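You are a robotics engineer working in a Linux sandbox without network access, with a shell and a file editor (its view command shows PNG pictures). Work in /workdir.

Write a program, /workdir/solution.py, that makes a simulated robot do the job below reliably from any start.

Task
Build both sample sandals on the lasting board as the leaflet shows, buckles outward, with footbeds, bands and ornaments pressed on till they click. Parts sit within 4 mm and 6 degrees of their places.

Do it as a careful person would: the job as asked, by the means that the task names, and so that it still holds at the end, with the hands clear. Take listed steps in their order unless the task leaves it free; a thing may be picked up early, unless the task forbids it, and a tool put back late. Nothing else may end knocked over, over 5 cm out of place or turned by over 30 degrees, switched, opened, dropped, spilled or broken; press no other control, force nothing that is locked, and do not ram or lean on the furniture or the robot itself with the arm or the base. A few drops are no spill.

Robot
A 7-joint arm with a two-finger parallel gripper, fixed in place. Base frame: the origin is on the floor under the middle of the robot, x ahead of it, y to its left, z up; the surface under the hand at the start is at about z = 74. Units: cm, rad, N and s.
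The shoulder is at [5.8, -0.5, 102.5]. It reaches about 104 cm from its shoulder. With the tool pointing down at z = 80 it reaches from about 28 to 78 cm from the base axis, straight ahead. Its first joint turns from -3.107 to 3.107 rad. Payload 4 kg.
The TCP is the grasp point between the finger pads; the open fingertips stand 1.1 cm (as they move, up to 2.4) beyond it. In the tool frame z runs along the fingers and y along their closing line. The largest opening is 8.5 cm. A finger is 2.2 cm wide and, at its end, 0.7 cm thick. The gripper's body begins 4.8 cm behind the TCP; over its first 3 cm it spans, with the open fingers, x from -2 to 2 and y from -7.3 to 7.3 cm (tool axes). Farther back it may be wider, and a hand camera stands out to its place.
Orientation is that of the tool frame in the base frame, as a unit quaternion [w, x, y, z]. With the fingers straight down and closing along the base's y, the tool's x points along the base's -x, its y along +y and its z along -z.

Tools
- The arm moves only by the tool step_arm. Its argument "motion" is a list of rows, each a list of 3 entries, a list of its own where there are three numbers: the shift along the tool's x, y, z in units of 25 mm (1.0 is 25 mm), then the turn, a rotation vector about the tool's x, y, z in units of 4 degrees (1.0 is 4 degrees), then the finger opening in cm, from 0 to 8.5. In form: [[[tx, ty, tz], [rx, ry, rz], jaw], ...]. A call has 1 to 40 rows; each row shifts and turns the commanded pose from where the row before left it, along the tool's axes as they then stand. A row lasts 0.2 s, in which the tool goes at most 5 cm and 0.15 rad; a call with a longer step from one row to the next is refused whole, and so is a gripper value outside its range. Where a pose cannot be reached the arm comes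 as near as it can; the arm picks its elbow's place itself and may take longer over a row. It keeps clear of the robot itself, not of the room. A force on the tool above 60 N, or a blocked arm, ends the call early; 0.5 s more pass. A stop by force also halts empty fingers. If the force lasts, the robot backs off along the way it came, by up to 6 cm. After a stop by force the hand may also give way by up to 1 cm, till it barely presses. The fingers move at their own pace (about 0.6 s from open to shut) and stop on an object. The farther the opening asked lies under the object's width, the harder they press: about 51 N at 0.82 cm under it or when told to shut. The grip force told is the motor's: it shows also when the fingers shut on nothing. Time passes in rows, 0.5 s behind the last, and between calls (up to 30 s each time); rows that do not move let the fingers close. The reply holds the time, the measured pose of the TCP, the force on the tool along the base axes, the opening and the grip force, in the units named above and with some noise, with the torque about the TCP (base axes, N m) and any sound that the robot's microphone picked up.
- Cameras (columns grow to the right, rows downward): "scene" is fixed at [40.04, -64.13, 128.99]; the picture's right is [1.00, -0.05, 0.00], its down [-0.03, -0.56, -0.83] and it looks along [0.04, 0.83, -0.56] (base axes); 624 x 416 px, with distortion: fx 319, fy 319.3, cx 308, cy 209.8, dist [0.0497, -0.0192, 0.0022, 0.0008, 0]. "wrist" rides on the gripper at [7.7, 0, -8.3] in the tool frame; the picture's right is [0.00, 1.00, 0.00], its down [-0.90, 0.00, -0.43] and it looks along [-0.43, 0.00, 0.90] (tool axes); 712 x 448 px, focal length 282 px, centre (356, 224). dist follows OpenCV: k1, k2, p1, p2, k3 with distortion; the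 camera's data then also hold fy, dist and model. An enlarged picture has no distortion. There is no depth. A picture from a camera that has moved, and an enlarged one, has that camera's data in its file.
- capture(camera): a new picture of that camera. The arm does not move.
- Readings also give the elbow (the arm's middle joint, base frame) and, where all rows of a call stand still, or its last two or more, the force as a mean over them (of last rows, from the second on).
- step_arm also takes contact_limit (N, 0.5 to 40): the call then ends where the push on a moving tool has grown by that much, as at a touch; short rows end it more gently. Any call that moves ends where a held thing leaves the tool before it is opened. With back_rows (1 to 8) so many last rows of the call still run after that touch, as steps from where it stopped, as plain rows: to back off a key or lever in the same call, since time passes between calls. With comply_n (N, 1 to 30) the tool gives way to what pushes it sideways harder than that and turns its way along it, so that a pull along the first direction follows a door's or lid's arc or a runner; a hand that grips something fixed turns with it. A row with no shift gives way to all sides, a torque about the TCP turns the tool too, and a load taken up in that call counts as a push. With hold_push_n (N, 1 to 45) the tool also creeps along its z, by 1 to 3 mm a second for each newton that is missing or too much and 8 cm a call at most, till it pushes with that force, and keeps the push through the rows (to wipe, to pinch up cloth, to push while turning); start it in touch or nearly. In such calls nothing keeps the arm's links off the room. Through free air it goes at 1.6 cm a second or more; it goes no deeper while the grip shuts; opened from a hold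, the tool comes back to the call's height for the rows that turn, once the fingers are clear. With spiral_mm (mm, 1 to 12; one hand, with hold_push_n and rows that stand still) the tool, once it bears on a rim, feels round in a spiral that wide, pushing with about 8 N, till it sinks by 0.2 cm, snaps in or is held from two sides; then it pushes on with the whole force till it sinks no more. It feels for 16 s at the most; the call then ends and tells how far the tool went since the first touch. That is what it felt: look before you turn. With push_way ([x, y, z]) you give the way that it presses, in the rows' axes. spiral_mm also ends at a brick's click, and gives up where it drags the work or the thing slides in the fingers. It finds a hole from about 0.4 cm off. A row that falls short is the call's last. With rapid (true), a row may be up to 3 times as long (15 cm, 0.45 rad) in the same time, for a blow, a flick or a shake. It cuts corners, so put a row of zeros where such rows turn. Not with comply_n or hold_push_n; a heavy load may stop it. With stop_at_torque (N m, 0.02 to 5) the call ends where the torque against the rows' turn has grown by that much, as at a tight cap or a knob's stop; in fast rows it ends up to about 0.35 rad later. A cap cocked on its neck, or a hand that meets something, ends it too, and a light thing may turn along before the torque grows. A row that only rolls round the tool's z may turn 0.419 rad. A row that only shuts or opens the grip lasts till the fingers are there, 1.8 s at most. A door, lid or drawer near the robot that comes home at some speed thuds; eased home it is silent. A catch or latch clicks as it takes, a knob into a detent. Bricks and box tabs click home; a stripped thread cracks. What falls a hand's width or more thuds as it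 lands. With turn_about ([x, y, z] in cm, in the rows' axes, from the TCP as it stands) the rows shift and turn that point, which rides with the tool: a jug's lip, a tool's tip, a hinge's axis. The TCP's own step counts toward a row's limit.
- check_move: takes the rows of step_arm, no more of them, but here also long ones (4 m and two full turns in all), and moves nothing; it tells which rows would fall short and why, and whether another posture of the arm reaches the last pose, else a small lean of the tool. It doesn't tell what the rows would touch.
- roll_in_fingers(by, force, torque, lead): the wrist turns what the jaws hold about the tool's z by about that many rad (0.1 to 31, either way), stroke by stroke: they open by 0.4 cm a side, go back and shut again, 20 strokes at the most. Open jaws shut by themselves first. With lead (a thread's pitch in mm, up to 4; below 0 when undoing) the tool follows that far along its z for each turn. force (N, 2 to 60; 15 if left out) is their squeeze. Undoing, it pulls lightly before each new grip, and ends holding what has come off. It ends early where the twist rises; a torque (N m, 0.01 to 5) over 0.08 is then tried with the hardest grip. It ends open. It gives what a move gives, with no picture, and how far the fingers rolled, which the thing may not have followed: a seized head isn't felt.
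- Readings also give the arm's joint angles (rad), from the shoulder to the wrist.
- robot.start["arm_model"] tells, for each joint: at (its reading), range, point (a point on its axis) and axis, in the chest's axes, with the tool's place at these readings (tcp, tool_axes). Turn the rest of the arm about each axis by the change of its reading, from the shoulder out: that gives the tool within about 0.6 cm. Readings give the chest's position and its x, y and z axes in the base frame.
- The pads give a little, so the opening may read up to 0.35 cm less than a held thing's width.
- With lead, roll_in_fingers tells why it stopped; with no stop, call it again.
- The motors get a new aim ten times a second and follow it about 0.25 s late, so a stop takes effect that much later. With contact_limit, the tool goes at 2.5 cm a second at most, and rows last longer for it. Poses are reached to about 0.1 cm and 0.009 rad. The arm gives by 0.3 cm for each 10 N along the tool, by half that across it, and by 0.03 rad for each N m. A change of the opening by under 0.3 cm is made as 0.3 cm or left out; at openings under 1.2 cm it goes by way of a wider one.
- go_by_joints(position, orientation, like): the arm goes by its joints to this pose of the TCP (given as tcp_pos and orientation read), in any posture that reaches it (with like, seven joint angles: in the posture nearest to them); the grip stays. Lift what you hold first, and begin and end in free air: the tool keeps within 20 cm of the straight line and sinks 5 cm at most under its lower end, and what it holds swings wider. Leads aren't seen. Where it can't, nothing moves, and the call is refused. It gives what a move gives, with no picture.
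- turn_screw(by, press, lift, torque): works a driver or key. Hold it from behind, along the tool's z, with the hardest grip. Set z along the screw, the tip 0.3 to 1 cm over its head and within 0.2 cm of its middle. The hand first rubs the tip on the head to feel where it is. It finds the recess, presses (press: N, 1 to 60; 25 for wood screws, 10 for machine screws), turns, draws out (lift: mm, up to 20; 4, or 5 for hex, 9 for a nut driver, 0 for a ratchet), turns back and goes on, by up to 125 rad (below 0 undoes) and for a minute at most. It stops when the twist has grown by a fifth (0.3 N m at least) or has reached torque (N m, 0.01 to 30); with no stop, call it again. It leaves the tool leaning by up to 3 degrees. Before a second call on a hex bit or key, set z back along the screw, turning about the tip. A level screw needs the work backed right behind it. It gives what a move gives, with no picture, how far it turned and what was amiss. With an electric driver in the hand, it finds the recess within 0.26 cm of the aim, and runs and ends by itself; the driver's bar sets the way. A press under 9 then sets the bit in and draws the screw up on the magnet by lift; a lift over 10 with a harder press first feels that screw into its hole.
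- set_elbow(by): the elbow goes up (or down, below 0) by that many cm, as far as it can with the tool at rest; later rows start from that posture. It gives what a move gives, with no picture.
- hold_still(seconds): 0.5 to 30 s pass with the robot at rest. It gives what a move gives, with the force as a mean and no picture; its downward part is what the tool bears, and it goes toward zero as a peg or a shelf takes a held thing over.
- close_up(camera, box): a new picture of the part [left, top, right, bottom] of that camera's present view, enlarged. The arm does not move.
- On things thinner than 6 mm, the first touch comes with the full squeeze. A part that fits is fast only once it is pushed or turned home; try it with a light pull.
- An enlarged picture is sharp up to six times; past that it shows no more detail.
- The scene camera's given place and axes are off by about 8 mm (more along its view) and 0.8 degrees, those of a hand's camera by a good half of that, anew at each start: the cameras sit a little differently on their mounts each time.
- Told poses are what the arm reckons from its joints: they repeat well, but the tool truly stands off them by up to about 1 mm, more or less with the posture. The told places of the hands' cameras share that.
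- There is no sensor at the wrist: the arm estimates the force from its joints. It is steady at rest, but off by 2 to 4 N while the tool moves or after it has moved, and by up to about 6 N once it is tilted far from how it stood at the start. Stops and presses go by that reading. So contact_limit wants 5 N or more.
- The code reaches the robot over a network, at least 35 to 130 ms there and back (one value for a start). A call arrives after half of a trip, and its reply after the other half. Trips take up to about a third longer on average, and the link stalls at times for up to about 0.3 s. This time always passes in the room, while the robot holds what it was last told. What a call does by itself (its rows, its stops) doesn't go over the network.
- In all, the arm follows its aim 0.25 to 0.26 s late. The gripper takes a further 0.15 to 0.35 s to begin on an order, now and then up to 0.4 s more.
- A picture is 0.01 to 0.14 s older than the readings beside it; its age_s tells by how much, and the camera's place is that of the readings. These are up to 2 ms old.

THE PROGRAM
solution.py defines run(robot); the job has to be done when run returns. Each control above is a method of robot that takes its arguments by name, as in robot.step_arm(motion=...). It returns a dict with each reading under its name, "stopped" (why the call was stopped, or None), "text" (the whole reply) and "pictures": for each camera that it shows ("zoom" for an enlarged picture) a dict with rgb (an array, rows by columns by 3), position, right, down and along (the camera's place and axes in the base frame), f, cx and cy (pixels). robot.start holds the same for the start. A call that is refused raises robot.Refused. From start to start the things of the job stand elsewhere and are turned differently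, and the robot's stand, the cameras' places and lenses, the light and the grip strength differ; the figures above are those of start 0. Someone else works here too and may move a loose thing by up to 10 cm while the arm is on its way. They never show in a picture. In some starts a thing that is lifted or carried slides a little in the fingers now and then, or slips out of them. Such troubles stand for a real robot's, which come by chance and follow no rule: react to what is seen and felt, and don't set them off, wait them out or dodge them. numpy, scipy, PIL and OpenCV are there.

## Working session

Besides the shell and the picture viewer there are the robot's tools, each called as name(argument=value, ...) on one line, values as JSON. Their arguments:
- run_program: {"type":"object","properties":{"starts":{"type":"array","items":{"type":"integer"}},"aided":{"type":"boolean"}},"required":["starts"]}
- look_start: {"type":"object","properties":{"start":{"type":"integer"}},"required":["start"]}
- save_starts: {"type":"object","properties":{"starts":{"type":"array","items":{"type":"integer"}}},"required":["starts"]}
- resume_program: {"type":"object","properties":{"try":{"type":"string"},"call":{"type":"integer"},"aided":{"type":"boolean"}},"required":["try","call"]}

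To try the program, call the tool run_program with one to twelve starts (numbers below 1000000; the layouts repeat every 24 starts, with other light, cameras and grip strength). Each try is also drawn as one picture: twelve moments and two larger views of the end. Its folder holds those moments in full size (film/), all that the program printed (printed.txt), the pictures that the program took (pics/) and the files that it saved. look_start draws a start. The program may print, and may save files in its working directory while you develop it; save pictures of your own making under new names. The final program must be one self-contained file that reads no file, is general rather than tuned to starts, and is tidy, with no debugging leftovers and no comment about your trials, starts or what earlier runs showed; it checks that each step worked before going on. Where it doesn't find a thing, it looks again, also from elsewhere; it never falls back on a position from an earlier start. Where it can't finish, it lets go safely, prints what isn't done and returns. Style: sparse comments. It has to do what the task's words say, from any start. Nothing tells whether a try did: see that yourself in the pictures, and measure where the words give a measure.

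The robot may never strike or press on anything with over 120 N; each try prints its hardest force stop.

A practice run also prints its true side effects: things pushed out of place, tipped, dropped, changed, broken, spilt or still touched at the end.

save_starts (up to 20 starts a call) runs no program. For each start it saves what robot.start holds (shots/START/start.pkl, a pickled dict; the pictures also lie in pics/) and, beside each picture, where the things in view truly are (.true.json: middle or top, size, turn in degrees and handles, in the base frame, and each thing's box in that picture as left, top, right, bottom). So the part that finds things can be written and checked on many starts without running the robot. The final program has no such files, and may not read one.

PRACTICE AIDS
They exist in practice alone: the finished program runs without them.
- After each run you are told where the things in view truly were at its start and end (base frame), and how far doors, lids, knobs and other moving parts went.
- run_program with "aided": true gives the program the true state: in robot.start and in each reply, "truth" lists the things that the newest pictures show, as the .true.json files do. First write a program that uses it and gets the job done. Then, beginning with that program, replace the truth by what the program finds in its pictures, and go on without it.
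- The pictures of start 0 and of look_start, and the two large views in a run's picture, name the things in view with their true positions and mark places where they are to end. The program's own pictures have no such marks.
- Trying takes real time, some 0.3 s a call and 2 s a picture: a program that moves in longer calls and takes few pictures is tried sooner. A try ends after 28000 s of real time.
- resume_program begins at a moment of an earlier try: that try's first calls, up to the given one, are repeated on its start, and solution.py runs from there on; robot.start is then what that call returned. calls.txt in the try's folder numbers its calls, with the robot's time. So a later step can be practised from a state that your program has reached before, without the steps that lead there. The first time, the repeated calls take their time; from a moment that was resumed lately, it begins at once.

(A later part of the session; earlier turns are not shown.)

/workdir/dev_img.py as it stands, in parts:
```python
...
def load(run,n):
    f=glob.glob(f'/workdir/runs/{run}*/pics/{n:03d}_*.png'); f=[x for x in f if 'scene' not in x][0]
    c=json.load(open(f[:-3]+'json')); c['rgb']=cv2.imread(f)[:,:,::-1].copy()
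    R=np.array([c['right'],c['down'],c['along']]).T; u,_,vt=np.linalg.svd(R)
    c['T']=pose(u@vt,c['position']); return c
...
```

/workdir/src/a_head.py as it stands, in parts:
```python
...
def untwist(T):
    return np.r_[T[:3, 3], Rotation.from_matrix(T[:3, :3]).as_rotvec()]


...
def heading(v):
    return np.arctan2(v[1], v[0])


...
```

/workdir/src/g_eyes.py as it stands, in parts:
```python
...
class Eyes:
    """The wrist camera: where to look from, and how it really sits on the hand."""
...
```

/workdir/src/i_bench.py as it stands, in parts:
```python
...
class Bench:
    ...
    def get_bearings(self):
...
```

```bash
cd /workdir && cat src/g_eyes.py src/h_find.py src/j_plan.py
```

```text
# ---------------------------------------------------------------- taking pictures

class Eyes:
    """The wrist camera: where to look from, and how it really sits on the hand."""

    def __init__(self, arm):
        self.arm, self.correction = arm, np.eye(4)
        self.lens = arm.robot.start['pictures']['wrist']
        self.size = np.array(self.lens['rgb'].shape[1::-1])
        self.mounts = [inv(arm.tool) @ told_camera(self.lens)]

    def mount(self):
        first = self.mounts[0]
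        return first @ twist(np.median([untwist(inv(first) @ m) for m in self.mounts], 0))

    def pixels(self, points):
        """Where points, given in the tool frame, appear in the whole picture."""
        q = apply(inv(self.mount() @ self.correction), points)
        return self.lens['f'] * q[..., :2] / np.maximum(q[..., 2:], 0.1) + [self.lens['cx'], self.lens['cy']]

    def look(self, points=None):
        """A picture from here, enlarged on the points if there are any."""
        robot, zoom = self.arm.robot, 1
        if points is not None:
            pixels = np.clip(self.pixels(apply(inv(self.arm.tool), points)), 0, self.size)
            low, high = pixels.min(0), pixels.max(0)
            zoom = min(5, *(self.size / (high - low + 1)))
        if zoom < 1.1:
            picture = robot.capture(camera='wrist')['pictures']['wrist']
        else:
            half = self.size / zoom / 2
            middle = np.clip((low + high) / 2, half, self.size - half)
            box = np.round(np.r_[middle - half, middle + half]).astype(int)
            picture = robot.close_up(camera='wrist', box=box.tolist())['pictures']['zoom']
        self.mounts.append(inv(self.arm.tool) @ told_camera(picture))
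        return View(picture, told_camera(picture) @ inv(self.mount()), self.correction, self.arm.gap)

    def viewpoint(self, room, points, distance, yaw=None, avoid=()):
        """A tool pose that shows the points from about that distance and, as far as may be, from above."""
        middle, mount = (points.min(0) + points.max(0)) / 2, self.mount()
        yaws, pitch, row, far = grid(np.radians(range(0, 360, 15)), np.radians(range(-30, 51, 10)),
                                     (-0.45, -0.25, 0.0), (1, 1.25, 1.6)).T
        R = pointing_down(yaws, pitch)
        rays = (R @ mount[:3, :3] @ unit(np.c_[0 * row, row, 1 + 0 * row])[..., None])[..., 0]
        eyes = middle - distance * far[:, None] * rays
        tools = pose(R, eyes - R @ mount[:3, 3])
        joints, slack = joints_for(tools)
        keep = (slack > 0) & (rays[:, 2] < -0.6)
        tools, joints, rays, eyes, yaws, far = (a[keep] for a in (tools, joints, rays, eyes, yaws, far))
        local = (points - tools[:, None, :3, 3]) @ tools[:, :3, :3]
        pixels = self.pixels(local)
        hidden = behind_hand(mount[:3, 3], local, self.arm.gap) | ((pixels < 10) | (pixels > self.size - 10)).any(-1)
        for share in (0.1, 0.2, 0.35, 0.5, 0.7):
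            hidden |= room.to_leaflet(points + share * (eyes[:, None] - points)) <= 0
        cost = (10 * hidden.mean(1) + 4 * (1 + rays[:, 2]) + 1.5 * (far - 1)
                + 0.15 * np.abs(joints - self.arm.joints).max(1))
        if yaw is not None:
            cost += 1 - np.cos(yaws - yaw)
        for view in avoid:
            cost += 3 * np.exp(-np.linalg.norm(eyes - view.camera[:3, 3], axis=1) / 6)
        for some in np.array_split(np.argsort(cost), len(cost) // 100 + 1):
            good = some[room.allows(tools[some], self.arm.gap, over=2.0)]
            if len(good):
                return tools[good[0]]
        raise Trouble('there is no place to look from')

    def calibrate(self, views, shape, places):
        """Finds the camera's correction from views of one level thing; returns that thing's pose."""
        seen = [Edges(view, shape, place, 0.15) for view, place in zip(views, places)]
        found = [e.found(np.zeros(len(e.index)), 1.5) for e in seen]
        guess = planar(*places[0][:2, 3], heading(places[0][:, 0]))
        spread = np.array([0.5] * 3 + [0.01] * 3 + [9, 9, 0.05, 0.001, 0.001, 9])

        def misses(v):
            parts = [(e.moved(guess @ twist(v[6:]), e.view.told @ twist(v[:6])) - target) * np.sqrt(weight) / e.scale
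                     for e, (target, weight) in zip(seen, found)]
            return np.concatenate(parts + [0.05 * v / spread])

        v = least_squares(misses, np.zeros(12), loss='soft_l1', f_scale=0.05).x
        self.correction = twist(v[:6])
        for view in views:
            view.camera = view.told @ self.correction
        return guess @ twist(v[6:])


# ---------------------------------------------------------------- finding things
# Colours are (lightness, greenness, blueness) on a log scale, less those of the table.

SOLE_TINTS = {('outsole', LEFT): (-0.42, -0.19, -0.54), ('outsole', RIGHT): (-0.67, -0.15, -0.05),
              ('midsole', LEFT): (0.06, -0.07, -0.62), ('midsole', RIGHT): (0.6, -0.15, -0.06),
              ('footbed', LEFT): (0.14, -0.1, -0.57), ('footbed', RIGHT): (0.44, -0.11, -0.16)}
RECESS_TINT = (-0.25, -0.14, 0.19)


def tints(rgb):
    log = np.log(rgb + 6)
    red, green, blue = np.moveaxis(log, -1, 0)
    return np.stack([log.mean(-1), green - (red + blue) / 2, blue - red], -1)


def table_tint(views):
    colours = np.vstack([tints(view.rgb[::3, ::3]).reshape(-1, 3) for view in views])
    green = (colours[:, 1] > 0.09) & (np.abs(colours[:, 2]) < 0.4) & (colours[:, 0] > 3.7)
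    if green.mean() < 0.02:
        raise Trouble('the table is not in view')
    return np.median(colours[green], 0)


class Chart:
    """A view redrawn on a level plane around a point."""

    def __init__(self, view, room, table, middle, half, scale):
        self.view, self.scale, self.z, self.origin = view, scale, middle[2], middle[:2] - half
        count = 4 * int(half * scale / 2)
        self.points = self.places(grid(np.arange(count), np.arange(count))[:, ::-1]).reshape(count, count, 3)
        coarse = self.points[2::4, 2::4]
        rays = view.camera[:3, 3] - coarse
        seen = view.shows(coarse) & (unit(rays)[..., 2] > 0.5)
        for share in np.linspace(0, 1, 30):
            seen &= room.to_leaflet(coarse + share * rays) > 1.0
        self.seen = cv2.resize(seen.astype(np.float32), (count, count)) > 0.99
        self.colours = tints(view.sample(view.project(self.points))) - table
        _, green, blue = np.moveaxis(self.colours, -1, 0)
        self.bare = self.seen & (green > -0.06) & (blue > -0.3) & (blue < 0.15)
        if self.bare.sum() > 20 * scale ** 2:
            self.colours[..., 0] -= np.percentile(self.colours[self.bare, 0], 60)

    def places(self, pixels):
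        return np.c_[self.origin + (pixels + 0.5) / self.scale, np.full(len(pixels), self.z)]

    def pixels(self, points):
        """Where the camera sees points on the plane."""
        eye = self.view.camera[:3, 3]
        flat = eye + (points - eye) * (self.z - eye[2]) / np.minimum(points[..., 2:] - eye[2], -1)
        return (flat[..., :2] - self.origin) * self.scale - 0.5

    def like(self, tint):
        return np.clip(2.5 - np.linalg.norm((self.colours - tint) / (0.25, 0.04, 0.08), axis=-1), 0, 1) * self.seen

    def outlines(self, hulls, T):
        faces = []
        for hull in hulls:
            low, high = (self.pixels(apply(T, ring)) for ring in hull)
            faces += [low, high, *np.stack([low, high, np.roll(high, 1, 0), np.roll(low, 1, 0)], 1)]
        return faces

    def mask(self, hulls, T):
        return drawn(self.outlines(hulls, T), self.seen.shape) > 0

    def blobs(self, mask, least, most=np.inf):
        """The pixels of each patch whose area lies in the given range."""
        _, labels, stats, _ = cv2.connectedComponentsWithStats(mask.astype(np.uint8))
        areas = stats[:, cv2.CC_STAT_AREA] / self.scale ** 2
        return [labels == k for k in range(1, len(areas)) if least < areas[k] < most]

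    def matches(self, evidence, hulls, poses, rim, within=None):
        """For each pose: how well the outline can be slid onto the evidence, and the pose that gives."""
        found = []
        for T in poses:
            outlines = self.outlines(hulls, T)
            corners = np.vstack(outlines)
            low = np.floor(corners.min(0) - rim * self.scale - 1)
            size = np.ceil(corners.max(0) + rim * self.scale + 2 - low).astype(int)
            inside = drawn([outline - low for outline in outlines], size[::-1])
            around = swollen(drawn([hull_of(corners - low)], size[::-1]), rim * self.scale)
            hit, near = (cv2.filter2D(evidence.astype(np.float32), -1, kernel.astype(np.float32),
                                      borderType=cv2.BORDER_CONSTANT) for kernel in (inside, around))
            score = 2 * hit / (inside.sum() + near) * (1 if within is None else within)
            at = np.unravel_index(score.argmax(), score.shape)[::-1]
            found.append((score.max(), shift(*(at - size // 2 - low) / self.scale) @ T))
        return sorted(found, key=lambda match: -match[0])


def fit_level(views, shape, guess, play, angle, others=(), search=True):
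    """Like fit, for a thing that can only slide and turn on a level surface."""
    middle = shape.points.mean(0)
    return fit(views, shape, guess, [play, play, 0.02, 0.001, 0.001, angle], pose(guess[:3, :3].T, middle), others, search)


def spot_board(chart, shape):
    """The board's pose if the chart shows it."""
    hulls = [[np.c_[outline, np.full(len(outline), BOARD_TOP)]] * 2 for outline in recesses()]
    poses = [planar(*chart.view.camera[:2, 3], yaw) for yaw in np.radians(range(0, 360, 5))]
    fits = []
    for score, T in chart.matches(chart.like(RECESS_TINT), hulls, poses, 1.0)[:1]:
        for yaw in (0, np.pi) if score > 0.5 else ():
            with contextlib.suppress(Trouble):
                fits.append(fit([chart.view], shape, T @ planar(0, 0, yaw, 0), [1.5, 1.5, 0.4, 0.01, 0.01, 0.07]))
    T, share = max(fits, key=lambda found: found[1], default=(None, 0))
    return T if share > 0.45 else None


def spot_sole(chart, free, part, twin=None):
    """How well the chart shows the sole, and where. twin is the sole of like colour and outline, if there is one."""
    evidence = chart.like(SOLE_TINTS[part.kind, part.side]) * free
    poses = [planar(*chart.view.camera[:2, 3], yaw) for yaw in np.radians(range(0, 360, 6))]
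    for _ in range(2):
        if evidence.sum() < 70 * chart.scale ** 2:
            break
        score, guess = chart.matches(evidence, part.shape.hulls[:1], poses, 0.6)[0]
        if score < 0.65:
            break
        with contextlib.suppress(Trouble):
            T, share = max((fit_level([chart.view], part.shape, guess @ planar(0, 0, yaw, 0), 1.2, 0.08)
                            for yaw in (0, np.pi)), key=lambda found: found[1])
            if share > 0.5 and (twin is None or darkness(chart.view, part, T) > darkness(chart.view, twin, T)):
                return score + share, T
        evidence = evidence * ~chart.mask(part.shape.hulls, guess)
    return 0, None


def darkness(view, part, T):
    """How much darker than the rest of its top a sole is where its holes or slots should be."""
    holes = ([(x, 0) for x in PEGS] if part.kind == 'midsole' else
             [(x, part.side * y + leg) for x, y, half, _, _ in BANDS.values() for leg in (-half, half)])
    points = apply(T, np.c_[holes, np.full(len(holes), 0.9)][:, None] + grid((0, 1.9), (0,), (0,)))
    light = tints(view.sample(view.project(points)))[view.shows(points).all(1), :, 0]
    return np.median(light[:, 1] - light[:, 0]) if len(light) else 0


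def identify(chart, evidence, place, parts):
    """Which of the small parts lies at the place, and how."""
    within = np.linalg.norm(chart.points - place, axis=-1) < 3.5
    guesses, fits = [], []
    for part in {part.kind: part for part in parts}.values():
        for rest in part.rests:
            span = 360 // len(part.symmetries) if rest[2, 2] > 0.9 else 360
            poses = [planar(*place[:2], yaw) @ rest for yaw in np.radians(range(0, span, 10))]
            guesses.append((*chart.matches(evidence, part.shape.hulls, poses, 0.7, within)[0], part))
    for score, guess, part in guesses:
        if score > max(0.5, max(other[0] for other in guesses) - 0.2):
            with contextlib.suppress(Trouble):
                T, share = fit_level([chart.view], part.shape, guess, 0.4, 0.15)
                trim = support([chart.view], part.shape, T, marks=True) if part.kind in BANDS else 0.5
                fits += [(score + 2 * share + 0.4 * trim, T, part.kind, part.shape)] * int(share > 0.4)
    if not fits:
        return None, None
    _, T, kind, shape = max(fits, key=lambda found: found[0])
    blue = np.median(chart.colours[chart.mask(shape.hulls, T), 2])
    side = LEFT if {'concho': blue < -0.35, 'flower': blue > -0.45}.get(kind, blue < -0.02) else RIGHT
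    return next((part for part in parts if (part.kind, part.side) == (kind, side)), None), T


# ---------------------------------------------------------------- choosing grasps

RISE = 6.5
REGRASP_COST = 2.0


def opening(width):
    return min(OPEN, round(width + 1.4, 1))


def corner_heights(tools, widths):
    """How high the lowest corner of the gripping fingers is."""
    return tools[..., 2, 3] + fingertip(widths - 0.2) * tools[..., 2, 2] - 1.1 * np.abs(tools[..., 2, 0])


def reach_costs(part, places, lean_cost=1.0):
    """The cost of each grasp of the part at each place, as far as the arm and the surface under the part go."""
    tools = places[:, None] @ part.grasps
    floor = (places[:, 2, :3] @ part.points.T).min(1) + places[:, 2, 3]
    fine = ((tools[..., 2, 2] < -0.47) & (corner_heights(tools, part.widths) > floor[:, None] + 0.1)
            & (tools[..., 2, :] @ [10, 0, -7.9, 1] > TABLE + 0.6))
    costs = np.full(fine.shape, np.inf)
    if fine.any():
        (low, slack), (high, more) = joints_for(tools[fine]), joints_for(shift(z=RISE) @ tools[fine])
        slack = np.where(np.abs(high - low).max(1) < 0.7, np.minimum(slack, more), -1)
        costs[fine] = np.where(slack > 0, 4 * np.maximum(0.25 - slack, 0), np.inf)
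    return costs + part.costs + lean_cost * np.arccos(np.clip(-tools[..., 2, 2], -1, 1)) ** 2


def free_costs(room, part, place, lean_cost=1.0):
    """The cost of each grasp of the part at one place, infinite where the arm or the hand would touch something."""
    costs = reach_costs(part, place[None], lean_cost)[0]
    for width in np.unique(part.widths):
        some = np.isfinite(costs) & (part.widths == width)
        if some.any():
            tools = place @ part.grasps[some]
            snug = np.where(room.allows(tools, opening(width) + 0.8 * (opening(width) < 7.7)), 0, 0.3)
            costs[some] += np.where(room.allows(tools, opening(width)), snug, np.inf)
    return costs


def spare_places(room, part, edge):
    """Poses in which the part could be put down on the table for another grasp, and what each costs."""
    taken = (room.heights > TABLE + 0.1) | (drawn([(edge + EXTENT) / CELL], room.heights.shape) == 0)
    foot = apply(room.leaflet, grid((1.5, LEAFLET_SIDE[-1, 0]), (-LEAFLET_WIDTH / 2, LEAFLET_WIDTH / 2), (0,)))
    taken |= drawn([(hull_of(foot) + EXTENT) / CELL], taken.shape) > 0
    clear = cv2.distanceTransform((~taken).astype(np.uint8), cv2.DIST_L2, 3) * CELL
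    spots = grid(np.arange(-90, 90, 2.0), np.arange(-90, 90, 2.0), (0,))
    radius = np.linalg.norm(spots[:, :2] - SHOULDER[:2], axis=1)
    keep = (radius > 36) & (radius < 84) & (clear[tuple(cells(spots).T[::-1])] > 2.5)
    spots, radius = spots[keep], radius[keep]
    places, costs = [], []
    for rest, yaw in itertools.product(part.rests, np.radians(range(0, 360, 15))):
        turned = planar(0, 0, yaw) @ rest
        at = cells(spots[:, None] + apply(turned, part.points[::2]))
        margin = clear[at[..., 1], at[..., 0]].min(1)
        cost = (np.exp(-margin / 2) + np.abs(radius - 56) / 60
                + np.linalg.norm(spots[:, :2] - part.pose[:2, 3], axis=1) / 150)
        cost[margin < 1.2] = np.inf
        for _ in range(10):
            if not np.isfinite(cost).any():
                break
            best = cost.argmin()
            places.append(shift(*spots[best]) @ turned)
            costs.append(cost[best])
            cost[np.linalg.norm(spots - spots[best], axis=1) < 8] = np.inf
    return np.array(places).reshape(-1, 4, 4), np.array(costs)


def plan_transfer(room, part, here, final, edge):
    """The first move on the cheapest way to the part's seat: a grasp, and where to put it down (None: on its seat).

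    here and final are the costs of the grasps where the part lies and on its seat.
    """
    if (here + final).min() < REGRASP_COST + final.min() + 0.7:
        return (here + final).argmin(), None
    if not np.isfinite(here).any() or not np.isfinite(final).any():
        raise Trouble('it cannot be gripped')
    places, extra = spare_places(room, part, edge)
    there, checked = reach_costs(part, places), np.zeros(len(places), bool)
    for _ in range(400):
        holding, resting = [final], []
        for _ in range(3 * (len(places) > 0)):
            resting.append((there + holding[-1]).min(1) + extra + REGRASP_COST)
            holding.append((there + resting[-1][:, None]).min(0))
        totals = here + np.array(holding)
        stops, first = np.unravel_index(totals.argmin(), totals.shape)
        if np.isinf(totals.min()):
            break
        way, grasp = [], first
        for left in range(stops - 1, -1, -1):
            way.append((there[:, grasp] + resting[left]).argmin())
            grasp = (there[way[-1]] + holding[left]).argmin()
        if checked[way].all():
            return first, places[way[0]] if way else None
        for k in way:
            there[k], checked[k] = free_costs(room, part, places[k]), True
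    raise Trouble('no way to turn it round was found')
```

```bash
cd /workdir && cat src/i_bench.py dev.py tmp/dbg.py tmp/x2.py tmp/p1.py tmp/why.py build.sh; python tmp/t.py | cut -c1-260 | head -60
```

```text
# ---------------------------------------------------------------- the bench

LEAFLET_BEFORE_BOARD = 20.8
LAST_HEIGHT, TALLEST = 8.0, 27.0


def patch(T, xs, ys):
    """Points over a rectangle of the plane of T."""
    return apply(T, grid(np.linspace(*xs, 5), np.linspace(*ys, 5), (0,)))


def clumps(points, size):
    """Splits points into groups no bigger than size."""
    while len(points) > 15:
        end = points[np.linalg.norm(points - points.mean(0), axis=1).argmax()]
        near = np.linalg.norm(points - end, axis=1) < size
        yield points[near]
        points = points[~near]


class Bench:
    """Keeps track of what lies where, and moves the arm between it."""

    def __init__(self, robot):
        self.arm = Arm(robot)
        self.eyes = Eyes(self.arm)
        self.camera = np.array(robot.start['pictures']['scene']['position'])
        self.parts, self.board_shape = make_parts(), board_shape()
        self.board = self.leaflet = self.table = self.edge = None
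        self.lasts = []

    def room(self, without=None):
        if self.edge is None:
            return Room(self.camera, self.leaflet, TABLE + (TALLEST if self.leaflet is None else LAST_HEIGHT))
        room = Room(self.camera, self.leaflet)
        room.heights[drawn([(hull_of((self.edge[:, None] + circle(12)).reshape(-1, 2)) + EXTENT) / CELL],
                           room.heights.shape) == 0] = TABLE + TALLEST
        room.add(self.board_shape, self.board)
        for outline in self.lasts:
            room.fill(outline, TABLE + LAST_HEIGHT, 0.6)
        for part in self.parts:
            if part is not without and part.pose is not None:
                room.add(part.shape, part.pose)
        return room

    def go(self, target, part=None, held=None):
        load = None if part is None else apply(held, part.points)
        for joints in self.room(part).route(self.arm.joints, joints_for(target)[0], self.arm.gap, load):
            if self.arm.swing(joints):
                raise Trouble(f'the arm stopped on its way: {self.arm.stopped}')

    def look_at(self, points, distance, **wishes):
        self.go(self.eyes.viewpoint(self.room(), points, distance, **wishes))
        return self.eyes.look(points)

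    def chart(self, view, middle, half, scale):
        return Chart(view, Room(self.camera, self.leaflet), self.table, np.r_[middle[:2], TABLE + 1], half, scale)

    def find_board(self):
        self.arm.glide(shift(z=max(2, TABLE + TALLEST + 9 - self.arm.tool[2, 3])) @ self.arm.tool, OPEN)
        start = heading(self.arm.tool[:3, 3] - SHOULDER)
        ways = np.r_[np.clip(start, -2.4, 0.6), np.arange(1.2, -2.8, -0.5)]
        for way in [ways[0], *sorted(ways[1:], key=lambda other: abs(other - start))]:
            with contextlib.suppress(Trouble):
                view = self.look_at(patch(planar(*SHOULDER[:2], way), (45, 80), (-40, 40)), 48, yaw=way)
                self.table = table_tint([view])
                self.board = spot_board(self.chart(view, view.camera[:3, 3], 60, 2), self.board_shape)
                if self.board is not None:
                    self.board = planar(*self.board[:2, 3], heading(self.board[:, 0]))
                    return
        raise Trouble('the lasting board was not found')

    def find_leaflet(self, views):
        """The leaflet stands before the board; its edges tell exactly where."""
        shape, usual = leaflet_shape(), self.board @ shift(-LEAFLET_BEFORE_BOARD)
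        best = usual, 0.5
        for play, angle in ((1.5, 0.03), (5, 0.12), (11, 0.25)):
            with contextlib.suppress(Trouble):
                found = fit_level(views, shape, usual, play, angle)
                best = max(best, found, key=lambda other: other[1])
            if best[1] > 0.7:
                break
        self.leaflet = best[0]

    def calibrate(self, views):
        for yaw, distance in ((0, 24), (1.6, 27), (-1.6, 27), (2.5, 30)):
            views.append(self.look_at(patch(self.board @ shift(z=BOARD_TOP), (-13, 13), (-11, 11)), distance,
                                      yaw=heading(self.board[:, 0]) + yaw))
        for play in (1.2, 0.25):
            good = []
            for view in views:
                with contextlib.suppress(Trouble):
                    place, share = fit([view], self.board_shape, self.board, np.array([1, 1, 0.5, 0.01, 0.01, 0.03]) * play)
                    good += [(view, place)] * int(share > 0.6)
            if len(good) < 3:
                raise Trouble('the lasting board was not seen well enough')
            self.board = self.eyes.calibrate([view for view, _ in good], self.board_shape, [place for _, place in good])
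            for view in views:
                view.camera = view.told @ self.eyes.correction

    def overview(self, across):
        return self.look_at(patch(self.board, (-40, 26), (across - 21, across + 21)), 48)

    def get_bearings(self):
        self.find_board()
        middle = self.look_at(patch(self.board, (-26, 14), (-24, 24)), 48)
        self.find_leaflet([middle])
        sides = [self.overview(across) for across in (-38, 38)]
        self.calibrate([middle])
        views = [middle, *sides]
        for view in views:
            view.camera = view.told @ self.eyes.correction
        self.find_leaflet(views)
        self.map_table(views)
        self.search(views)

    def map_table(self, views):
        """Finds the table's outline and the lasts on it."""
        charts = [self.chart(view, self.board[:3, 3], 80, 3) for view in views]
        bare = cv2.erode(np.any([chart.bare & (np.abs(chart.colours[..., 0]) < 0.6) for chart in charts], 0).astype(np.uint8),
                         np.ones((3, 3)))
        self.edge = hull_of(charts[0].points[max(charts[0].blobs(bare, 100), key=np.sum)])
        for chart in charts:
            yellow = chart.seen & (chart.colours[..., 2] < -0.75) & (chart.colours[..., 1] > 0) & self.on_table(chart)
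            for blob in chart.blobs(yellow, 30):
                points = chart.points[blob]
                if unit(chart.view.camera[:3, 3] - points.mean(0))[2] > 0.8:
                    self.lasts.append(hull_of(points))

    def on_table(self, chart):
        return drawn([(self.edge - chart.origin) * chart.scale - 0.5], chart.seen.shape) > 0

    def unexplained(self, chart, margin):
        """Where the chart shows the table, or something on it that is not yet known."""
        known = chart.mask(self.board_shape.hulls, self.board)
        known |= drawn([(outline - chart.origin) * chart.scale - 0.5 for outline in self.lasts], known.shape) > 0
        for part in self.parts:
            if part.pose is not None:
                known |= chart.mask(part.shape.hulls, part.pose)
        return chart.seen & self.on_table(chart) & ~swollen(known, margin * chart.scale)

    def lost(self, kinds):
        return [part for part in self.parts if part.pose is None and part.kind in kinds]

    def search(self, views):
        """Finds the lost parts that the views show, going closer for the small ones."""
        charts = [self.chart(view, view.camera[:3, 3], 1.2 * (view.camera[2, 3] - TABLE), 2.5) for view in views]
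        for part in self.lost(THICKNESS):
            twins = [other for other in self.parts if part.base and other.base and other.kind in THICKNESS
                     and other.side == part.side and other is not part]
            part.pose = max((spot_sole(chart, self.unexplained(chart, 0), part, *twins) for chart in charts),
                            key=lambda found: found[0])[1]
        places = []
        for view in views:
            chart = self.chart(view, view.camera[:3, 3], 1.1 * (view.camera[2, 3] - TABLE), 5)
            odd = self.unexplained(chart, 0.7) & ~chart.bare & (cv2.erode(self.on_table(chart).astype(np.uint8), np.ones((9, 9))) > 0)
            for blob in chart.blobs(swollen(odd, 1), 2.5, 70):
                for points in clumps(chart.points[blob & odd], 8.5):
                    place = (points.min(0) + points.max(0)) / 2
                    places.append((unit(view.camera[:3, 3] - place)[2], place, points))
        left = []
        for _, place, points in sorted(places, key=lambda found: -found[0]):
            if all(np.linalg.norm(place - other) > 2.5 for other, _ in left):
                left.append((place, points))
        while left and self.lost([*BANDS, *ORNAMENTS]):
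            place, points = left.pop(np.argmin([np.linalg.norm(other - self.arm.tool[:3, 3]) for other, _ in left]))
            if not self.accounted_for(points):
                with contextlib.suppress(Trouble):
                    self.examine(place, np.linalg.norm(points - place, axis=1).max() + 2.5)

    def accounted_for(self, points):
        known = [apply(part.pose, part.points) for part in self.parts if part.pose is not None and part.kind not in THICKNESS]
        return bool(known) and (KDTree(np.vstack(known)[:, :2]).query(points[:, :2])[0] < 1.5).mean() > 0.8

    def examine(self, place, radius):
        """Looks closely at a place and notes the small parts there."""
        self.go(self.eyes.viewpoint(self.hands_high(), patch(shift(*place), *[(-radius, radius)] * 2), 27))
        chart = self.chart(self.eyes.look(patch(shift(*place), *[(-radius, radius)] * 2)), place, radius + 1, 10)
        for _ in range(3):
            evidence = self.unexplained(chart, 0.1) & ~chart.bare
            blobs = chart.blobs(swollen(self.unexplained(chart, 0.5) & evidence, 2), 3.5)
            middles = [(chart.points[blob].min(0) + chart.points[blob].max(0)) / 2 for blob in blobs]
            for middle in sorted(middles, key=lambda other: np.linalg.norm(other - place)):
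                if np.linalg.norm(middle - place) < radius - 1.5:
                    part, T = identify(chart, evidence, middle, [p for p in self.parts if p.kind not in THICKNESS])
                    if part is not None and not part.done:
                        part.pose = T
                        break
            else:
                return

    def hands_high(self):
        """The room as it is while some parts may stand anywhere."""
        room = self.room()
        np.maximum(room.heights, TABLE + 6, out=room.heights)
        return room
import json,glob,os,sys,pickle,time,numpy as np,cv2
for f in sorted(glob.glob('/workdir/src/*.py')): exec(compile(open(f).read(),f,'exec'))
np.set_printoptions(precision=3,suppress=True,linewidth=160)
def save(ims,cols=2,sc=1,f='/workdir/tmp/a.png'):
    ims=[cv2.resize(np.ascontiguousarray(i if i.ndim==3 else np.dstack([i]*3)).astype('uint8'),None,fx=sc,fy=sc,interpolation=cv2.INTER_AREA) for i in ims]
    h=max(i.shape[0] for i in ims); w=max(i.shape[1] for i in ims); M=np.zeros(((len(ims)+cols-1)//cols*h,cols*w,3),'uint8')
    for k,i in enumerate(ims): M[k//cols*h:k//cols*h+i.shape[0],k%cols*w:k%cols*w+i.shape[1]]=i
    cv2.imwrite(f,np.ascontiguousarray(M[:,:,::-1]))
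def overlay(v,items,k=1):
    im=cv2.resize(np.ascontiguousarray((255*(np.clip(v.rgb,0,255)/255.)**.75).astype('uint8')),None,fx=k,fy=k,interpolation=cv2.INTER_CUBIC)
    for it in items:
        shape,T=it[:2]
        try: e=Edges(v,shape,T,.1,it[2] if len(it)>2 else ())
        except Trouble: continue
        t,w=e.found(np.zeros(len(e.index)),1.5); hit=(np.abs(t)<max(1.2,.04*e.scale))&(w>.03)
        for p,h in zip(e.pixels,hit): cv2.circle(im,tuple(np.round((p*k-.5)*16).astype(int)),16,(0,255,0) if h else (255,0,255),-1,cv2.LINE_AA,4)
    return im
from dev_kin import CAM
def loadview(run,n,E=np.eye(4),gap=8.5):
    f=[x for x in glob.glob(f'/workdir/runs/{run}*/pics/{n:03d}_*.png') if 'scene' not in x][0]
    c=json.load(open(f[:-3]+'json')); c['rgb']=cv2.imread(f)[:,:,::-1]
    return View(c,told_camera(c)@inv(CAM),E,gap)
def state(run):
    d=pickle.load(open(glob.glob(f'/workdir/runs/{run}*/state.pkl')[0],'rb')); V=[]
    for x in d['views']:
        v=View.__new__(View); v.__dict__.update(x); v.rgb=v.rgb.astype('float32'); V.append(v)
    d['views']=V; return d
class Fake:
    class Refused(Exception): pass
    def __init__(s,n): s.start=pickle.load(open(f'/workdir/shots/{n%24}/start.pkl','rb'))
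def bench_of(run,cls=None):
    d=state(run); n=int(glob.glob(f'/workdir/runs/{run}*')[0].split('start')[1]); b=(cls or Bench)(Fake(n))
    for k in 'board leaflet table edge lasts camera'.split(): setattr(b,k,d[k])
    b.eyes.correction=d['correction']; b.eyes.mounts=d['mounts']; b.arm.joints=d['joints']
    for p,T,dn in zip(b.parts,d['poses'],d['done']): p.pose=T; p.done=dn
    b.views=d['views']; b.n=n; return b
def truth(n):
    T={}
    for c in ['scene','wrist']:
        for t in json.load(open(f'/workdir/shots/{n%24}/pics/000_{c}.true.json'))['things']: T[(t['name'],tuple(t['centre']))]=t
    return list(T.values())
def check(b):
    out=[]
    for p in b.parts:
        if p.pose is None: out.append(p.name+' LOST'); continue
        c=apply(p.pose,(p.points.min(0)+p.points.max(0))/2)
        ts=[t for t in truth(b.n) if (p.name==t['name'] if p.kind in THICKNESS else p.kind in t['name'])]
        if not ts: out.append(p.name+' ?'); continue
        t=min(ts,key=lambda t:np.linalg.norm(c-t['centre'])); per=360 if p.kind in THICKNESS else 180 if p.kind in BANDS else 45 if p.kind=='flower' else 1e-3
        dy=(np.degrees(heading(p.pose[:,1]))-t['yaw']+per/2)%per-per/2; e=c-t['centre']
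        out.append(f"{p.side:+d}{p.kind[:3]}({e[0]:.1f},{e[1]:.1f},{dy:.0f})")
    return ' '.join(out)


import pickle, time as _time
VIEWS = []
_look = Eyes.look
def look(self, points=None):
    v = _look(self, points); VIEWS.append(v); return v
Eyes.look = look
def dump(b, name='state.pkl'):
    vs = [dict(v.__dict__, rgb=v.rgb.round().astype(np.uint8)) for v in VIEWS]
    pickle.dump(dict(views=vs, board=b.board, leaflet=b.leaflet, table=b.table, edge=b.edge, lasts=b.lasts, camera=b.camera,
                     correction=b.eyes.correction, mounts=b.eyes.mounts, poses=[p.pose for p in b.parts], done=[p.done for p in b.parts], joints=b.arm.joints), open(name, 'wb'))
def show(T):
    return 'None' if T is None else f'({T[0,3]:.2f},{T[1,3]:.2f},{T[2,3]:.2f} y{np.degrees(heading(T[:,1])):.1f} t{np.degrees(np.arccos(min(1,T[2,2]))):.1f})'
def run(robot):
    t = _time.time(); b = Bench(robot)
    try: b.get_bearings()
    finally: dump(b)
    print('board', show(b.board), 'leaflet', show(inv(b.board) @ b.leaflet), untwist(b.eyes.correction).round(3), len(b.lasts), 'lost', [p.name for p in b.parts if p.pose is None], len(VIEWS), round(_time.time() - t), round(_time.process_time()))
exec(open('/workdir/dev.py').read())
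def seat(p,b): return (p.base.pose if p.base else b.board)@p.seat
def sim(b,verbose=True):
    out=[]
    for p in b.parts:
        t=time.time(); log=[]
        try:
            for it in range(5):
                room=b.room(p); final=np.min([free_costs(room,p,seat(p,b)@s,2.0) for s in p.symmetries[:2]],0) if p.kind not in ORNAMENTS else None
                if final is None:
                    c=free_costs(room,p,seat(p,b),2.0); n=len(p.symmetries); final=np.tile(c.reshape(n,-1).min(0),n)
                here=free_costs(b.room(),p,p.pose)
                k,pl=plan_transfer(room,p,here,final,b.edge)
                lean=lambda T:int(np.degrees(np.arctan2(T[2,0],-T[2,2])))
                log.append(f'{lean(p.pose@p.grasps[k])}>{lean((seat(p,b) if pl is None else pl)@p.grasps[k])}')
                if pl is None: break
                p.pose=pl
        except Trouble as e: log.append('!!'+str(e)+str(p.pose[:2,3].round()))
        p.pose=seat(p,b); out.append(f"{p.side:+d}{p.kind[:3]} {','.join(log)}"+(f' [{time.time()-t:.0f}s]' if time.time()-t>3 else ''))
    return out
if __name__=='__main__':
    for r in sys.argv[1:]: print(r,' | '.join(sim(bench_of(r))))
exec(open('/workdir/dev.py').read())
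b=bench_of(sys.argv[1]); k=int(sys.argv[2]); p=b.parts[k]
for o in b.parts[:k]: o.pose=(o.base.pose if o.base else b.board)@o.seat
room=b.room(); tools=p.pose@p.grasps; c=reach_costs(p,p.pose[None])[0]
q,s=joints_for(tools); ac=room.arm_clearance(q)
idx=[i for i in range(len(tools)) if tools[i,2,2]<-.47 and corner_heights(tools[i],p.widths[i])>74.1 and q[i,3]>.1]
for i in idx[::max(1,len(idx)//30)]:
    ov,be=room.hand_clearance(tools[i:i+1],opening(p.widths[i]))
    pts,keep=hand_points(opening(p.widths[i])); w=apply(tools[i],pts); j=(w[:,2]-room.height(w)-keep).argmin()
    print(i,p.grasps[i,:3,3].round(1),'lean',int(np.degrees(np.arctan2(tools[i,2,0],-tools[i,2,2]))),q[i].round(1),f's{s[i]:.2f} c{c[i]:.1f} arm{ac[i]:.1f} over{ov[0]:.1f} beside{be[0]:.1f}',pts[j].round(1) if ov[0]<0 else '',w[j].round(1) if ov[0]<0 else '')
#!/bin/bash
# build.sh [extra files...]: concatenates src/*.py (+ extras) into solution.py
cd /workdir; cat src/*.py "$@" > solution.py; python3 -c "import ast;ast.parse(open('/workdir/solution.py').read())"; wc -l solution.py
0 tcp [54.34, 3.89, 101.23] [ 0. -0.  1. -0.] 16
    buc(41,54,-56,t90) buc(51,-1,-91,t90) con(46,15,112) con(51,54,-17) flo(45,28,168) flo(47,45,-92) ins(37,2,54,t90) ins(46,66,105,t90) lf(63,-18,-37) lm(73,59,88) lo(63,10,92) rf(62,75,46) rm(71,0,90) ro(62,46,93) toe(44,73,171,t90) toe(47,8,7,t90)
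1 tcp [30.82, 34.16, 106.03] [0. 0. 1. 0.] 16
    buc(48,-13,-40,t90) buc(51,60,-168,t90) con(54,33,84) flo(40,41,-6) flo(50,23,124) ins(40,52,145,t90) ins(70,-38,-172,t88) l(37,13,90) lf(71,-31,103) lm(71,41,-96) lo(68,-5,91) rf(76,60,99) rm(67,-17,85) ro(70,30,92) toe(52,46,84,t90) toe(53,-4,121)
[{'name': 'toe band', 'centre': [53.2, -3.9, 76.0], 'size': [6.1, 2.0, 4.0], 'yaw': 121.0, 'tilt': 0, 'foot_top_z': [74.0, 77.9], 'box': [115, 264, 157, 295]}, {'name': 'buckle band', 'centre': [51.2, 60.5, 75.0], 'size': [5.8, 2.0, 4.4], 'yaw': -168.0, 'tilt'
2 tcp [48.51, -3.39, 106.64] [ 0.  0.  1. -0.] 16
    buc(38,62,141,t90) buc(48,-9,-74,t90) con(48,40,18) con(50,7,87) flo(37,-4,-28) flo(46,24,94) ins(29,56,83,t90) ins(51,-20,-137,t90) lf(77,-23,-119) lm(60,53,82) lo(65,5,85) rf(56,67,-105) rm(63,-7,88) ro(66,40,90) toe(42,50,-12,t90) toe(45,6,87)
3 tcp [11.48, -44.53, 105.2] [0. 0. 1. 0.] 16
    buc(-5,-41,1,t90) buc(57,-42,-51,t90) con(19,-40,167) con(49,-40,-33) flo(2,-40,119) flo(54,-33,2) ins(-17,-43,-145,t90) ins(76,-35,-83,t90) lf(-13,-67,16) lm(59,-61,-16) lo(9,-60,2) rf(74,-56,179) rm(-0,-58,-2) ro(45,-59,-1) toe(12,-45,-24) toe(68,-37,-10
4 tcp [26.6, 33.97, 109.04] [0. 0. 1. 0.] 16
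    buc(37,54,-176,t90) buc(57,-23,28,t90) con(50,41,108) con(54,37,-125) flo(50,25,-167) flo(52,1,177) ins(45,63,64,t90) ins(53,-12,-24,t90) lf(68,-22,5) lm(70,52,93) lo(68,5,87) rf(74,64,86) rm(70,-5,89) ro(69,41,87) toe(49,53,139,t90) toe(52,8,-32,t90)
5 tcp [50.11, -20.96, 99.57] [0. 0. 1. 0.] 16
    buc(35,-14,-153,t90) buc(55,53,-21,t90) con(46,31,-9) con(48,-20,-28) flo(45,7,-138) flo(48,-2,136) ins(28,51,-64,t90) ins(48,-30,-108,t90) lf(66,-30,95) lm(64,42,90) lo(65,-4,82) rf(71,56,-120) rm(63,-16,-90) ro(66,32,89) toe(46,-13,104,t90) toe(47,40,-11
6 tcp [42.87, 24.74, 108.86] [0. 0. 1. 0.] 16
    buc(47,61,55,t90) buc(53,-27,10,t90) con(50,26,56) con(52,54,-102) flo(44,-7,155) flo(51,49,73) ins(53,36,-146,t90) ins(61,-34,-94,t90) lf(72,-21,91) lm(68,46,89) lo(68,1,92) rf(68,64,177) rm(70,-10,88) ro(70,36,91) toe(43,50,-54,t90) toe(52,-5,74,t90)
7 tcp [40.96, -13.94, 108.29] [0. 0. 1. 0.] 16
    buc(50,46,-82,t90) buc(72,-30,79,t90) con(50,17,160) con(50,27,90) flo(50,22,73) flo(54,-10,123) ins(56,-33,143,t90) ins(64,70,95,t90) lf(62,-20,88) lm(67,49,91) lo(73,2,92) rf(68,58,90) rm(72,-10,84) ro(68,36,88) toe(52,0,98) toe(53,35,63,t90)
8 tcp [39.62, 30.27, 101.97] [0. 0. 1. 0.] 16
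    buc(42,60,6,t90) buc(43,-4,-135,t90) con(50,14,77) con(53,47,-62) flo(50,24,9) flo(51,30,89) ins(35,49,-84,t90) ins(69,-30,52,t90) lf(68,-16,90) lm(68,50,92) lo(69,5,88) rf(64,63,85) rm(66,-6,93) ro(68,40,92) toe(47,49,178,t90) toe(52,6,147,t90)
9 tcp [46.53, 17.07, 106.1] [0. 0. 1. 0.] 16
    buc(41,47,-95,t90) buc(51,-14,-174,t90) con(51,33,-172) con(51,2,-94) flo(50,19,112) flo(56,29,77) ins(50,57,1,t90) ins(74,-26,-12,t90) lf(61,-40,-97) lm(64,42,94) lo(72,-5,92) rf(74,61,30) rm(69,-16,86) ro(73,31,93) toe(48,49,-88,t90) toe(54,-4,-67,t90)
10 tcp [34.06, 30.94, 106.65] [0. 0. 1. 0.] 16
    buc(42,-7,-152,t90) buc(45,50,-167,t90) con(50,25,89) con(51,-14,-180) flo(50,2,73) flo(51,13,99) ins(53,46,-172,t90) ins(56,-24,-101,t90) lf(78,-30,79) lm(71,49,110) lo(68,-1,91) rf(58,68,-59) rm(70,-14,89) ro(70,35,87) toe(51,-5,-15,t90) toe(54,36,-79,t9
11 tcp [48.03, 25.35, 99.25] [ 0.  0.  1. -0.] 16
    buc(53,-13,70,t90) buc(54,57,-175,t90) con(46,47,21) con(51,10,172) flo(50,29,92) flo(55,4,-33) ins(40,52,175,t90) ins(54,-25,-152,t90) lf(71,-27,143) lm(67,47,93) lo(70,-0,92) rf(72,60,-107) rm(70,-10,89) ro(73,37,91) toe(44,-9,75,t90) toe(50,35,105)
12 tcp [29.32, 35.43, 98.52] [ 0.  0.  1. -0.] 16
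    buc(39,-3,-90,t90) buc(45,55,-60,t90) con(46,35,77) con(47,40,-87) flo(45,26,103) flo(45,14,53) ins(46,-4,-142,t90) ins(59,74,10,t90) lf(66,-22,-118) lm(62,52,89) lo(62,7,91) rf(64,62,87) rm(64,-4,85) ro(64,41,85) toe(46,47,-4,t90) toe(48,6,89)
13 tcp [42.02, 18.68, 100.69] [0. 0. 1. 0.] 16
    buc(39,51,-176,t90) buc(55,-26,-124,t90) con(52,30,84) con(52,-12,-20) flo(51,9,-109) flo(52,-3,6) ins(52,43,131,t90) ins(58,-38,31,t90) l(37,13,90) lf(79,-32,-124) lm(68,42,89) lo(69,-5,95) rf(68,59,-157) rm(73,-16,-95) ro(68,31,94) toe(42,-14,117,t90)
14 tcp [35.76, 40.93, 98.83] [0. 0. 1. 0.] 16
    buc(55,30,98,t90) buc(55,-16,-10,t90) con(50,1,14) con(50,20,84) flo(51,12,108) flo(55,39,175) ins(43,49,-90,t90) ins(62,-32,-87,t90) lf(79,-34,-125) lm(70,42,92) lo(68,-4,93) rf(73,58,-134) rm(71,-17,91) ro(72,31,88) toe(46,-11,-11,t90) toe(55,51,-166,t90
15 tcp [47.94, -4.18, 99.75] [-0.  0.  1.  0.] 16
    buc(43,-9,-165,t90) buc(57,48,63,t90) con(51,43,-123) con(56,1,124) flo(50,12,76) flo(50,26,-11) ins(55,-22,62,t90) ins(67,60,118,t90) lf(72,-23,-95) lm(75,45,87) lo(73,1,90) rf(44,64,-113) rm(69,-10,88) ro(68,34,88) toe(52,-9,-156,t90) toe(53,36,42,t90)
16 tcp [45.06, 30.5, 105.96] [0. 0. 1. 0.] 16
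    buc(41,62,39,t90) buc(46,-8,-104,t90) con(50,8,-176) con(55,47,-21) flo(47,2,38) flo(48,52,-35) ins(28,66,-167,t90) ins(54,-14,99,t90) lf(66,-19,180) lm(65,61,92) lo(65,11,97) rf(52,74,81) rm(64,-1,85) ro(70,46,-87) toe(37,3,165,t90) toe(51,43,158,t90)
17 tcp [46.1, 14.18, 104.53] [0. 0. 1. 0.] 16
    buc(35,51,61,t90) buc(42,-4,-23,t90) con(52,52,140) con(57,5,-144) flo(50,32,119) flo(51,24,106) ins(36,67,23,t90) ins(54,-23,60,t90) lf(66,-23,18) lm(70,50,92) lo(71,6,91) rf(64,66,101) rm(68,-5,85) ro(72,40,-90) toe(52,-2,-148,t90) toe(56,42,-175,t90)
18 tcp [49.43, -4.76, 109.04] [0. 0. 1. 0.] 16
    buc(42,60,-43,t90) buc(70,-8,-172,t90) con(56,42,-176) con(57,-15,-124) flo(55,29,0) flo(55,25,92) ins(49,2,68,t90) ins(57,48,-3,t90) lf(72,-22,-45) lm(73,56,91) lo(74,11,95) rf(64,70,-72) rm(73,0,87) ro(74,46,90) toe(56,17,90) toe(57,56,117,t90)
19 tcp [24.04, 39.18, 99.38] [ 0.  0.  1. -0.] 16
    buc(44,54,103,t90) buc(49,-6,93,t90) con(31,52,60) con(45,14,31) flo(46,30,-170) ins(35,65,-132,t90) ins(50,-25,144,t90) l(32,23,90) lf(64,-15,89) lm(64,52,90) lo(65,6,97) rf(60,68,35) rm(62,-6,89) ro(65,40,83) toe(47,40,-109,t90) toe(48,4,102)
20 tcp [45.63, 5.76, 103.74] [0. 0. 1. 0.] 16
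    buc(38,70,-179,t90) buc(50,-20,31,t90) con(47,43,-128) con(50,11,-101) flo(47,1,171) flo(48,56,-107) ins(53,78,126,t90) ins(57,-11,-165,t90) lf(73,-17,121) lm(62,57,91) lo(66,10,94) rf(63,67,86) rm(63,-2,92) ro(64,46,87) toe(36,58,-11,t90) toe(38,0,-25,t90
21 tcp [45.96, 1.34, 107.1] [0. 0. 1. 0.] 16
    buc(48,58,124,t90) buc(53,-8,-156,t90) con(55,9,77) con(56,30,86) flo(55,23,79) flo(56,16,118) ins(48,49,-50,t90) ins(59,-25,119,t90) lf(80,-27,-107) lm(72,50,90) lo(74,-0,93) rf(73,62,-96) rm(72,-10,90) ro(73,36,88) toe(57,37,69,t90) toe(58,2,-70,t90)
22 tcp [21.58, 43.52, 103.64] [ 0. -0.  1.  0.] 16
    buc(52,65,-74,t90) buc(54,-6,12,t90) con(50,57,17) con(51,22,92) flo(50,27,70) flo(51,16,-14) ins(52,49,105,t90) ins(54,-15,146,t90) lf(73,-13,24) lm(75,61,83) lo(71,15,94) rf(62,75,92) rm(67,4,87) ro(68,50,87) toe(34,67,39,t90) toe(49,7,-119,t90)
23 tcp [44.26, 12.3, 107.26] [-0.  0.  1. -0.] 16
    buc(27,47,-5,t90) buc(29,-8,-136,t90) con(45,6,113) con(46,30,81) flo(46,17,113) flo(46,-0,44) ins(47,43,175,t90) ins(47,-18,-9,t90) lf(57,-28,-10) lm(69,46,98) lo(63,0,92) rf(62,64,14) rm(65,-9,91) ro(64,34,88) toe(39,45,-180,t90) toe(46,-8,136,t90)
```

View /workdir/start0/pics/000_scene.png

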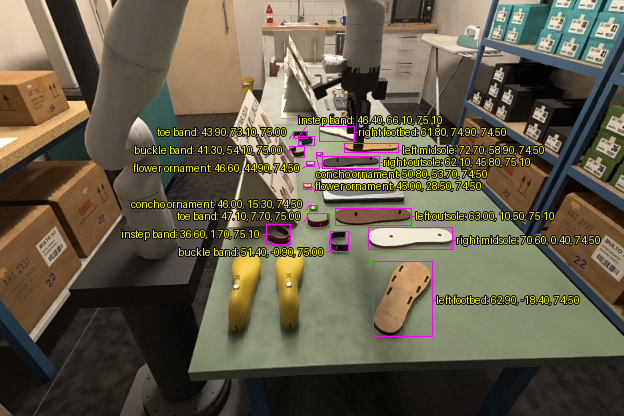

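```bash
cd /workdir && ls runs; ls runs/012_start0; head -20 runs/012_start0/calls.txt | cut -c1-200; tail -3 runs/012_start0/calls.txt | cut -c1-200; cat runs/012_start0/printed.txt | cut -c1-400 | head -30
```

```text
002_start1
004_start0
005_start0
006_start0
007_start0
008_start0
009_start0
010_start0
011_start19
011_start22
011_start3
011_start5
012_start0
012_start19
calls.txt
film
film.png
pics
printed.txt
solution.py
state.pkl
1 1.8 s step_arm
2 10.7 s go_by_joints
3 10.7 s close_up
4 13.6 s go_by_joints
5 13.6 s close_up
6 17.8 s go_by_joints
7 17.8 s close_up
8 27.1 s go_by_joints
9 27.1 s close_up
10 32.8 s go_by_joints
11 32.8 s close_up
12 38.9 s go_by_joints
13 39.0 s close_up
14 49.8 s go_by_joints
15 49.9 s close_up
16 61.8 s go_by_joints
17 61.8 s close_up
18 71.5 s go_by_joints
19 71.5 s close_up
20 75.3 s go_by_joints
34 123.7 s close_up
35 127.1 s go_by_joints
36 127.2 s close_up
board (61.85,27.97,74.00 y89.9 t0.2) leaflet (-20.91,0.09,-0.00 y90.1 t0.0) [0.228 0.18  0.059 0.001 0.    0.007] 2 lost [] 17 132 53
```

```bash
cd /workdir && cat > tmp/dbg.py <<'EOF'


import pickle, base64, time as _time
VIEWS, CALLS, LOG = [], [0], open('log.txt', 'w')
def log(*a):
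    print(f'[{CALLS[0]}]', *a, file=LOG, flush=True)
def show(T):
    return 'None' if T is None else f'({T[0,3]:.2f},{T[1,3]:.2f},{T[2,3]:.2f} y{np.degrees(heading(T[:,1])):.1f} t{np.degrees(np.arccos(min(1,T[2,2]))):.1f})'
def tw(T):
    v = untwist(T); return '[%.2f %.2f %.2f | %.1f %.1f %.1f]' % (*v[:3], *np.degrees(v[3:]))
class Proxy:
    def __init__(s, robot):
        s.r, s.start, s.Refused = robot, robot.start, robot.Refused
    def __getattr__(s, name):
        def call(**k):
            try: out = getattr(s.r, name)(**k)
            except s.r.Refused as e:
                log(name, 'REFUSED', e); raise
            finally: CALLS[0] += 1
            if name in ('step_arm', 'hold_still') or out['stopped']:
                extra = [l for l in out['text'].split('\n') if l.split(':')[0] not in ('time','tcp_pos','orientation','contact_force','moment','finger_gap','finger_force','joint angles','elbow','chest position','chest axes')]
                log('   ', name, len(k.get('motion', [])), {a: (np.round(b, 2).tolist()) for a, b in k.items() if a not in ('motion','like','position','orientation')} or '', out['tcp_pos'], 'F', out['contact_force'], 'gap', out['finger_gap'], out['finger_force'], out['stopped'] or '', *extra)
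            return out
        return call
_look = Eyes.look
def look(self, points=None):
    v = _look(self, points); v.call = CALLS[0]; log('view', len(VIEWS)); VIEWS.append(v); return v
Eyes.look = look
def brief(b):
    return dict(board=b.board, leaflet=b.leaflet, table=b.table, edge=b.edge, lasts=b.lasts, camera=b.camera, correction=b.eyes.correction, mounts=b.eyes.mounts,
                poses=[p.pose for p in b.parts], done=[p.done for p in b.parts], joints=b.arm.joints, aim=b.arm.aim, jaw=b.arm.jaw, call=CALLS[0])
def dump(b, name='state.pkl'):
    pickle.dump(dict(brief(b), views=[dict(v.__dict__, rgb=v.rgb.round().astype(np.uint8)) for v in VIEWS]), open(name, 'wb'))
CKS = {}
def checkpoint(b, why=''):
    CKS[CALLS[0]] = pickle.dumps(brief(b)); pickle.dump(CKS, open('cks.pkl', 'wb')); log('CHECKPOINT', why)
def begin(robot, cls):
    r = Proxy(robot)
    if 'RESUME' not in globals(): return cls(r)
    d = pickle.loads(base64.b64decode(RESUME)); CALLS[0] = d['call']
    r.start = dict(r.capture(camera='wrist')); r.start['pictures']['scene'] = dict(position=d['camera'])
    b = cls(r)
    for k in 'board leaflet table edge lasts'.split(): setattr(b, k, d[k])
    b.eyes.correction, b.eyes.mounts, b.arm.aim, b.arm.jaw = d['correction'], d['mounts'], d['aim'], d['jaw']
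    for p, T, dn in zip(b.parts, d['poses'], d['done']): p.pose, p.done = T, dn
    return b
EOF
cat > resume.py <<'EOF'
import sys,pickle,glob,base64
# resume.py RUN CALL -> tmp/res.py
c=pickle.load(open(glob.glob(f'/workdir/runs/{sys.argv[1]}*/cks.pkl')[0],'rb'))
open('/workdir/tmp/res.py','w').write(f'\nRESUME = {base64.b64encode(c[int(sys.argv[2])])!r}\n')
EOF
cat > tmp/x2.py <<'EOF'
def run(robot):
    t = _time.time(); b = begin(robot, Bench)
    try: b.get_bearings(); checkpoint(b)
    finally: dump(b)
    print('lost', [p.name for p in b.parts if p.pose is None], len(VIEWS), round(_time.time() - t), CALLS)
EOF
./build.sh tmp/dbg.py tmp/x2.py
```

```text
1357 solution.py
```

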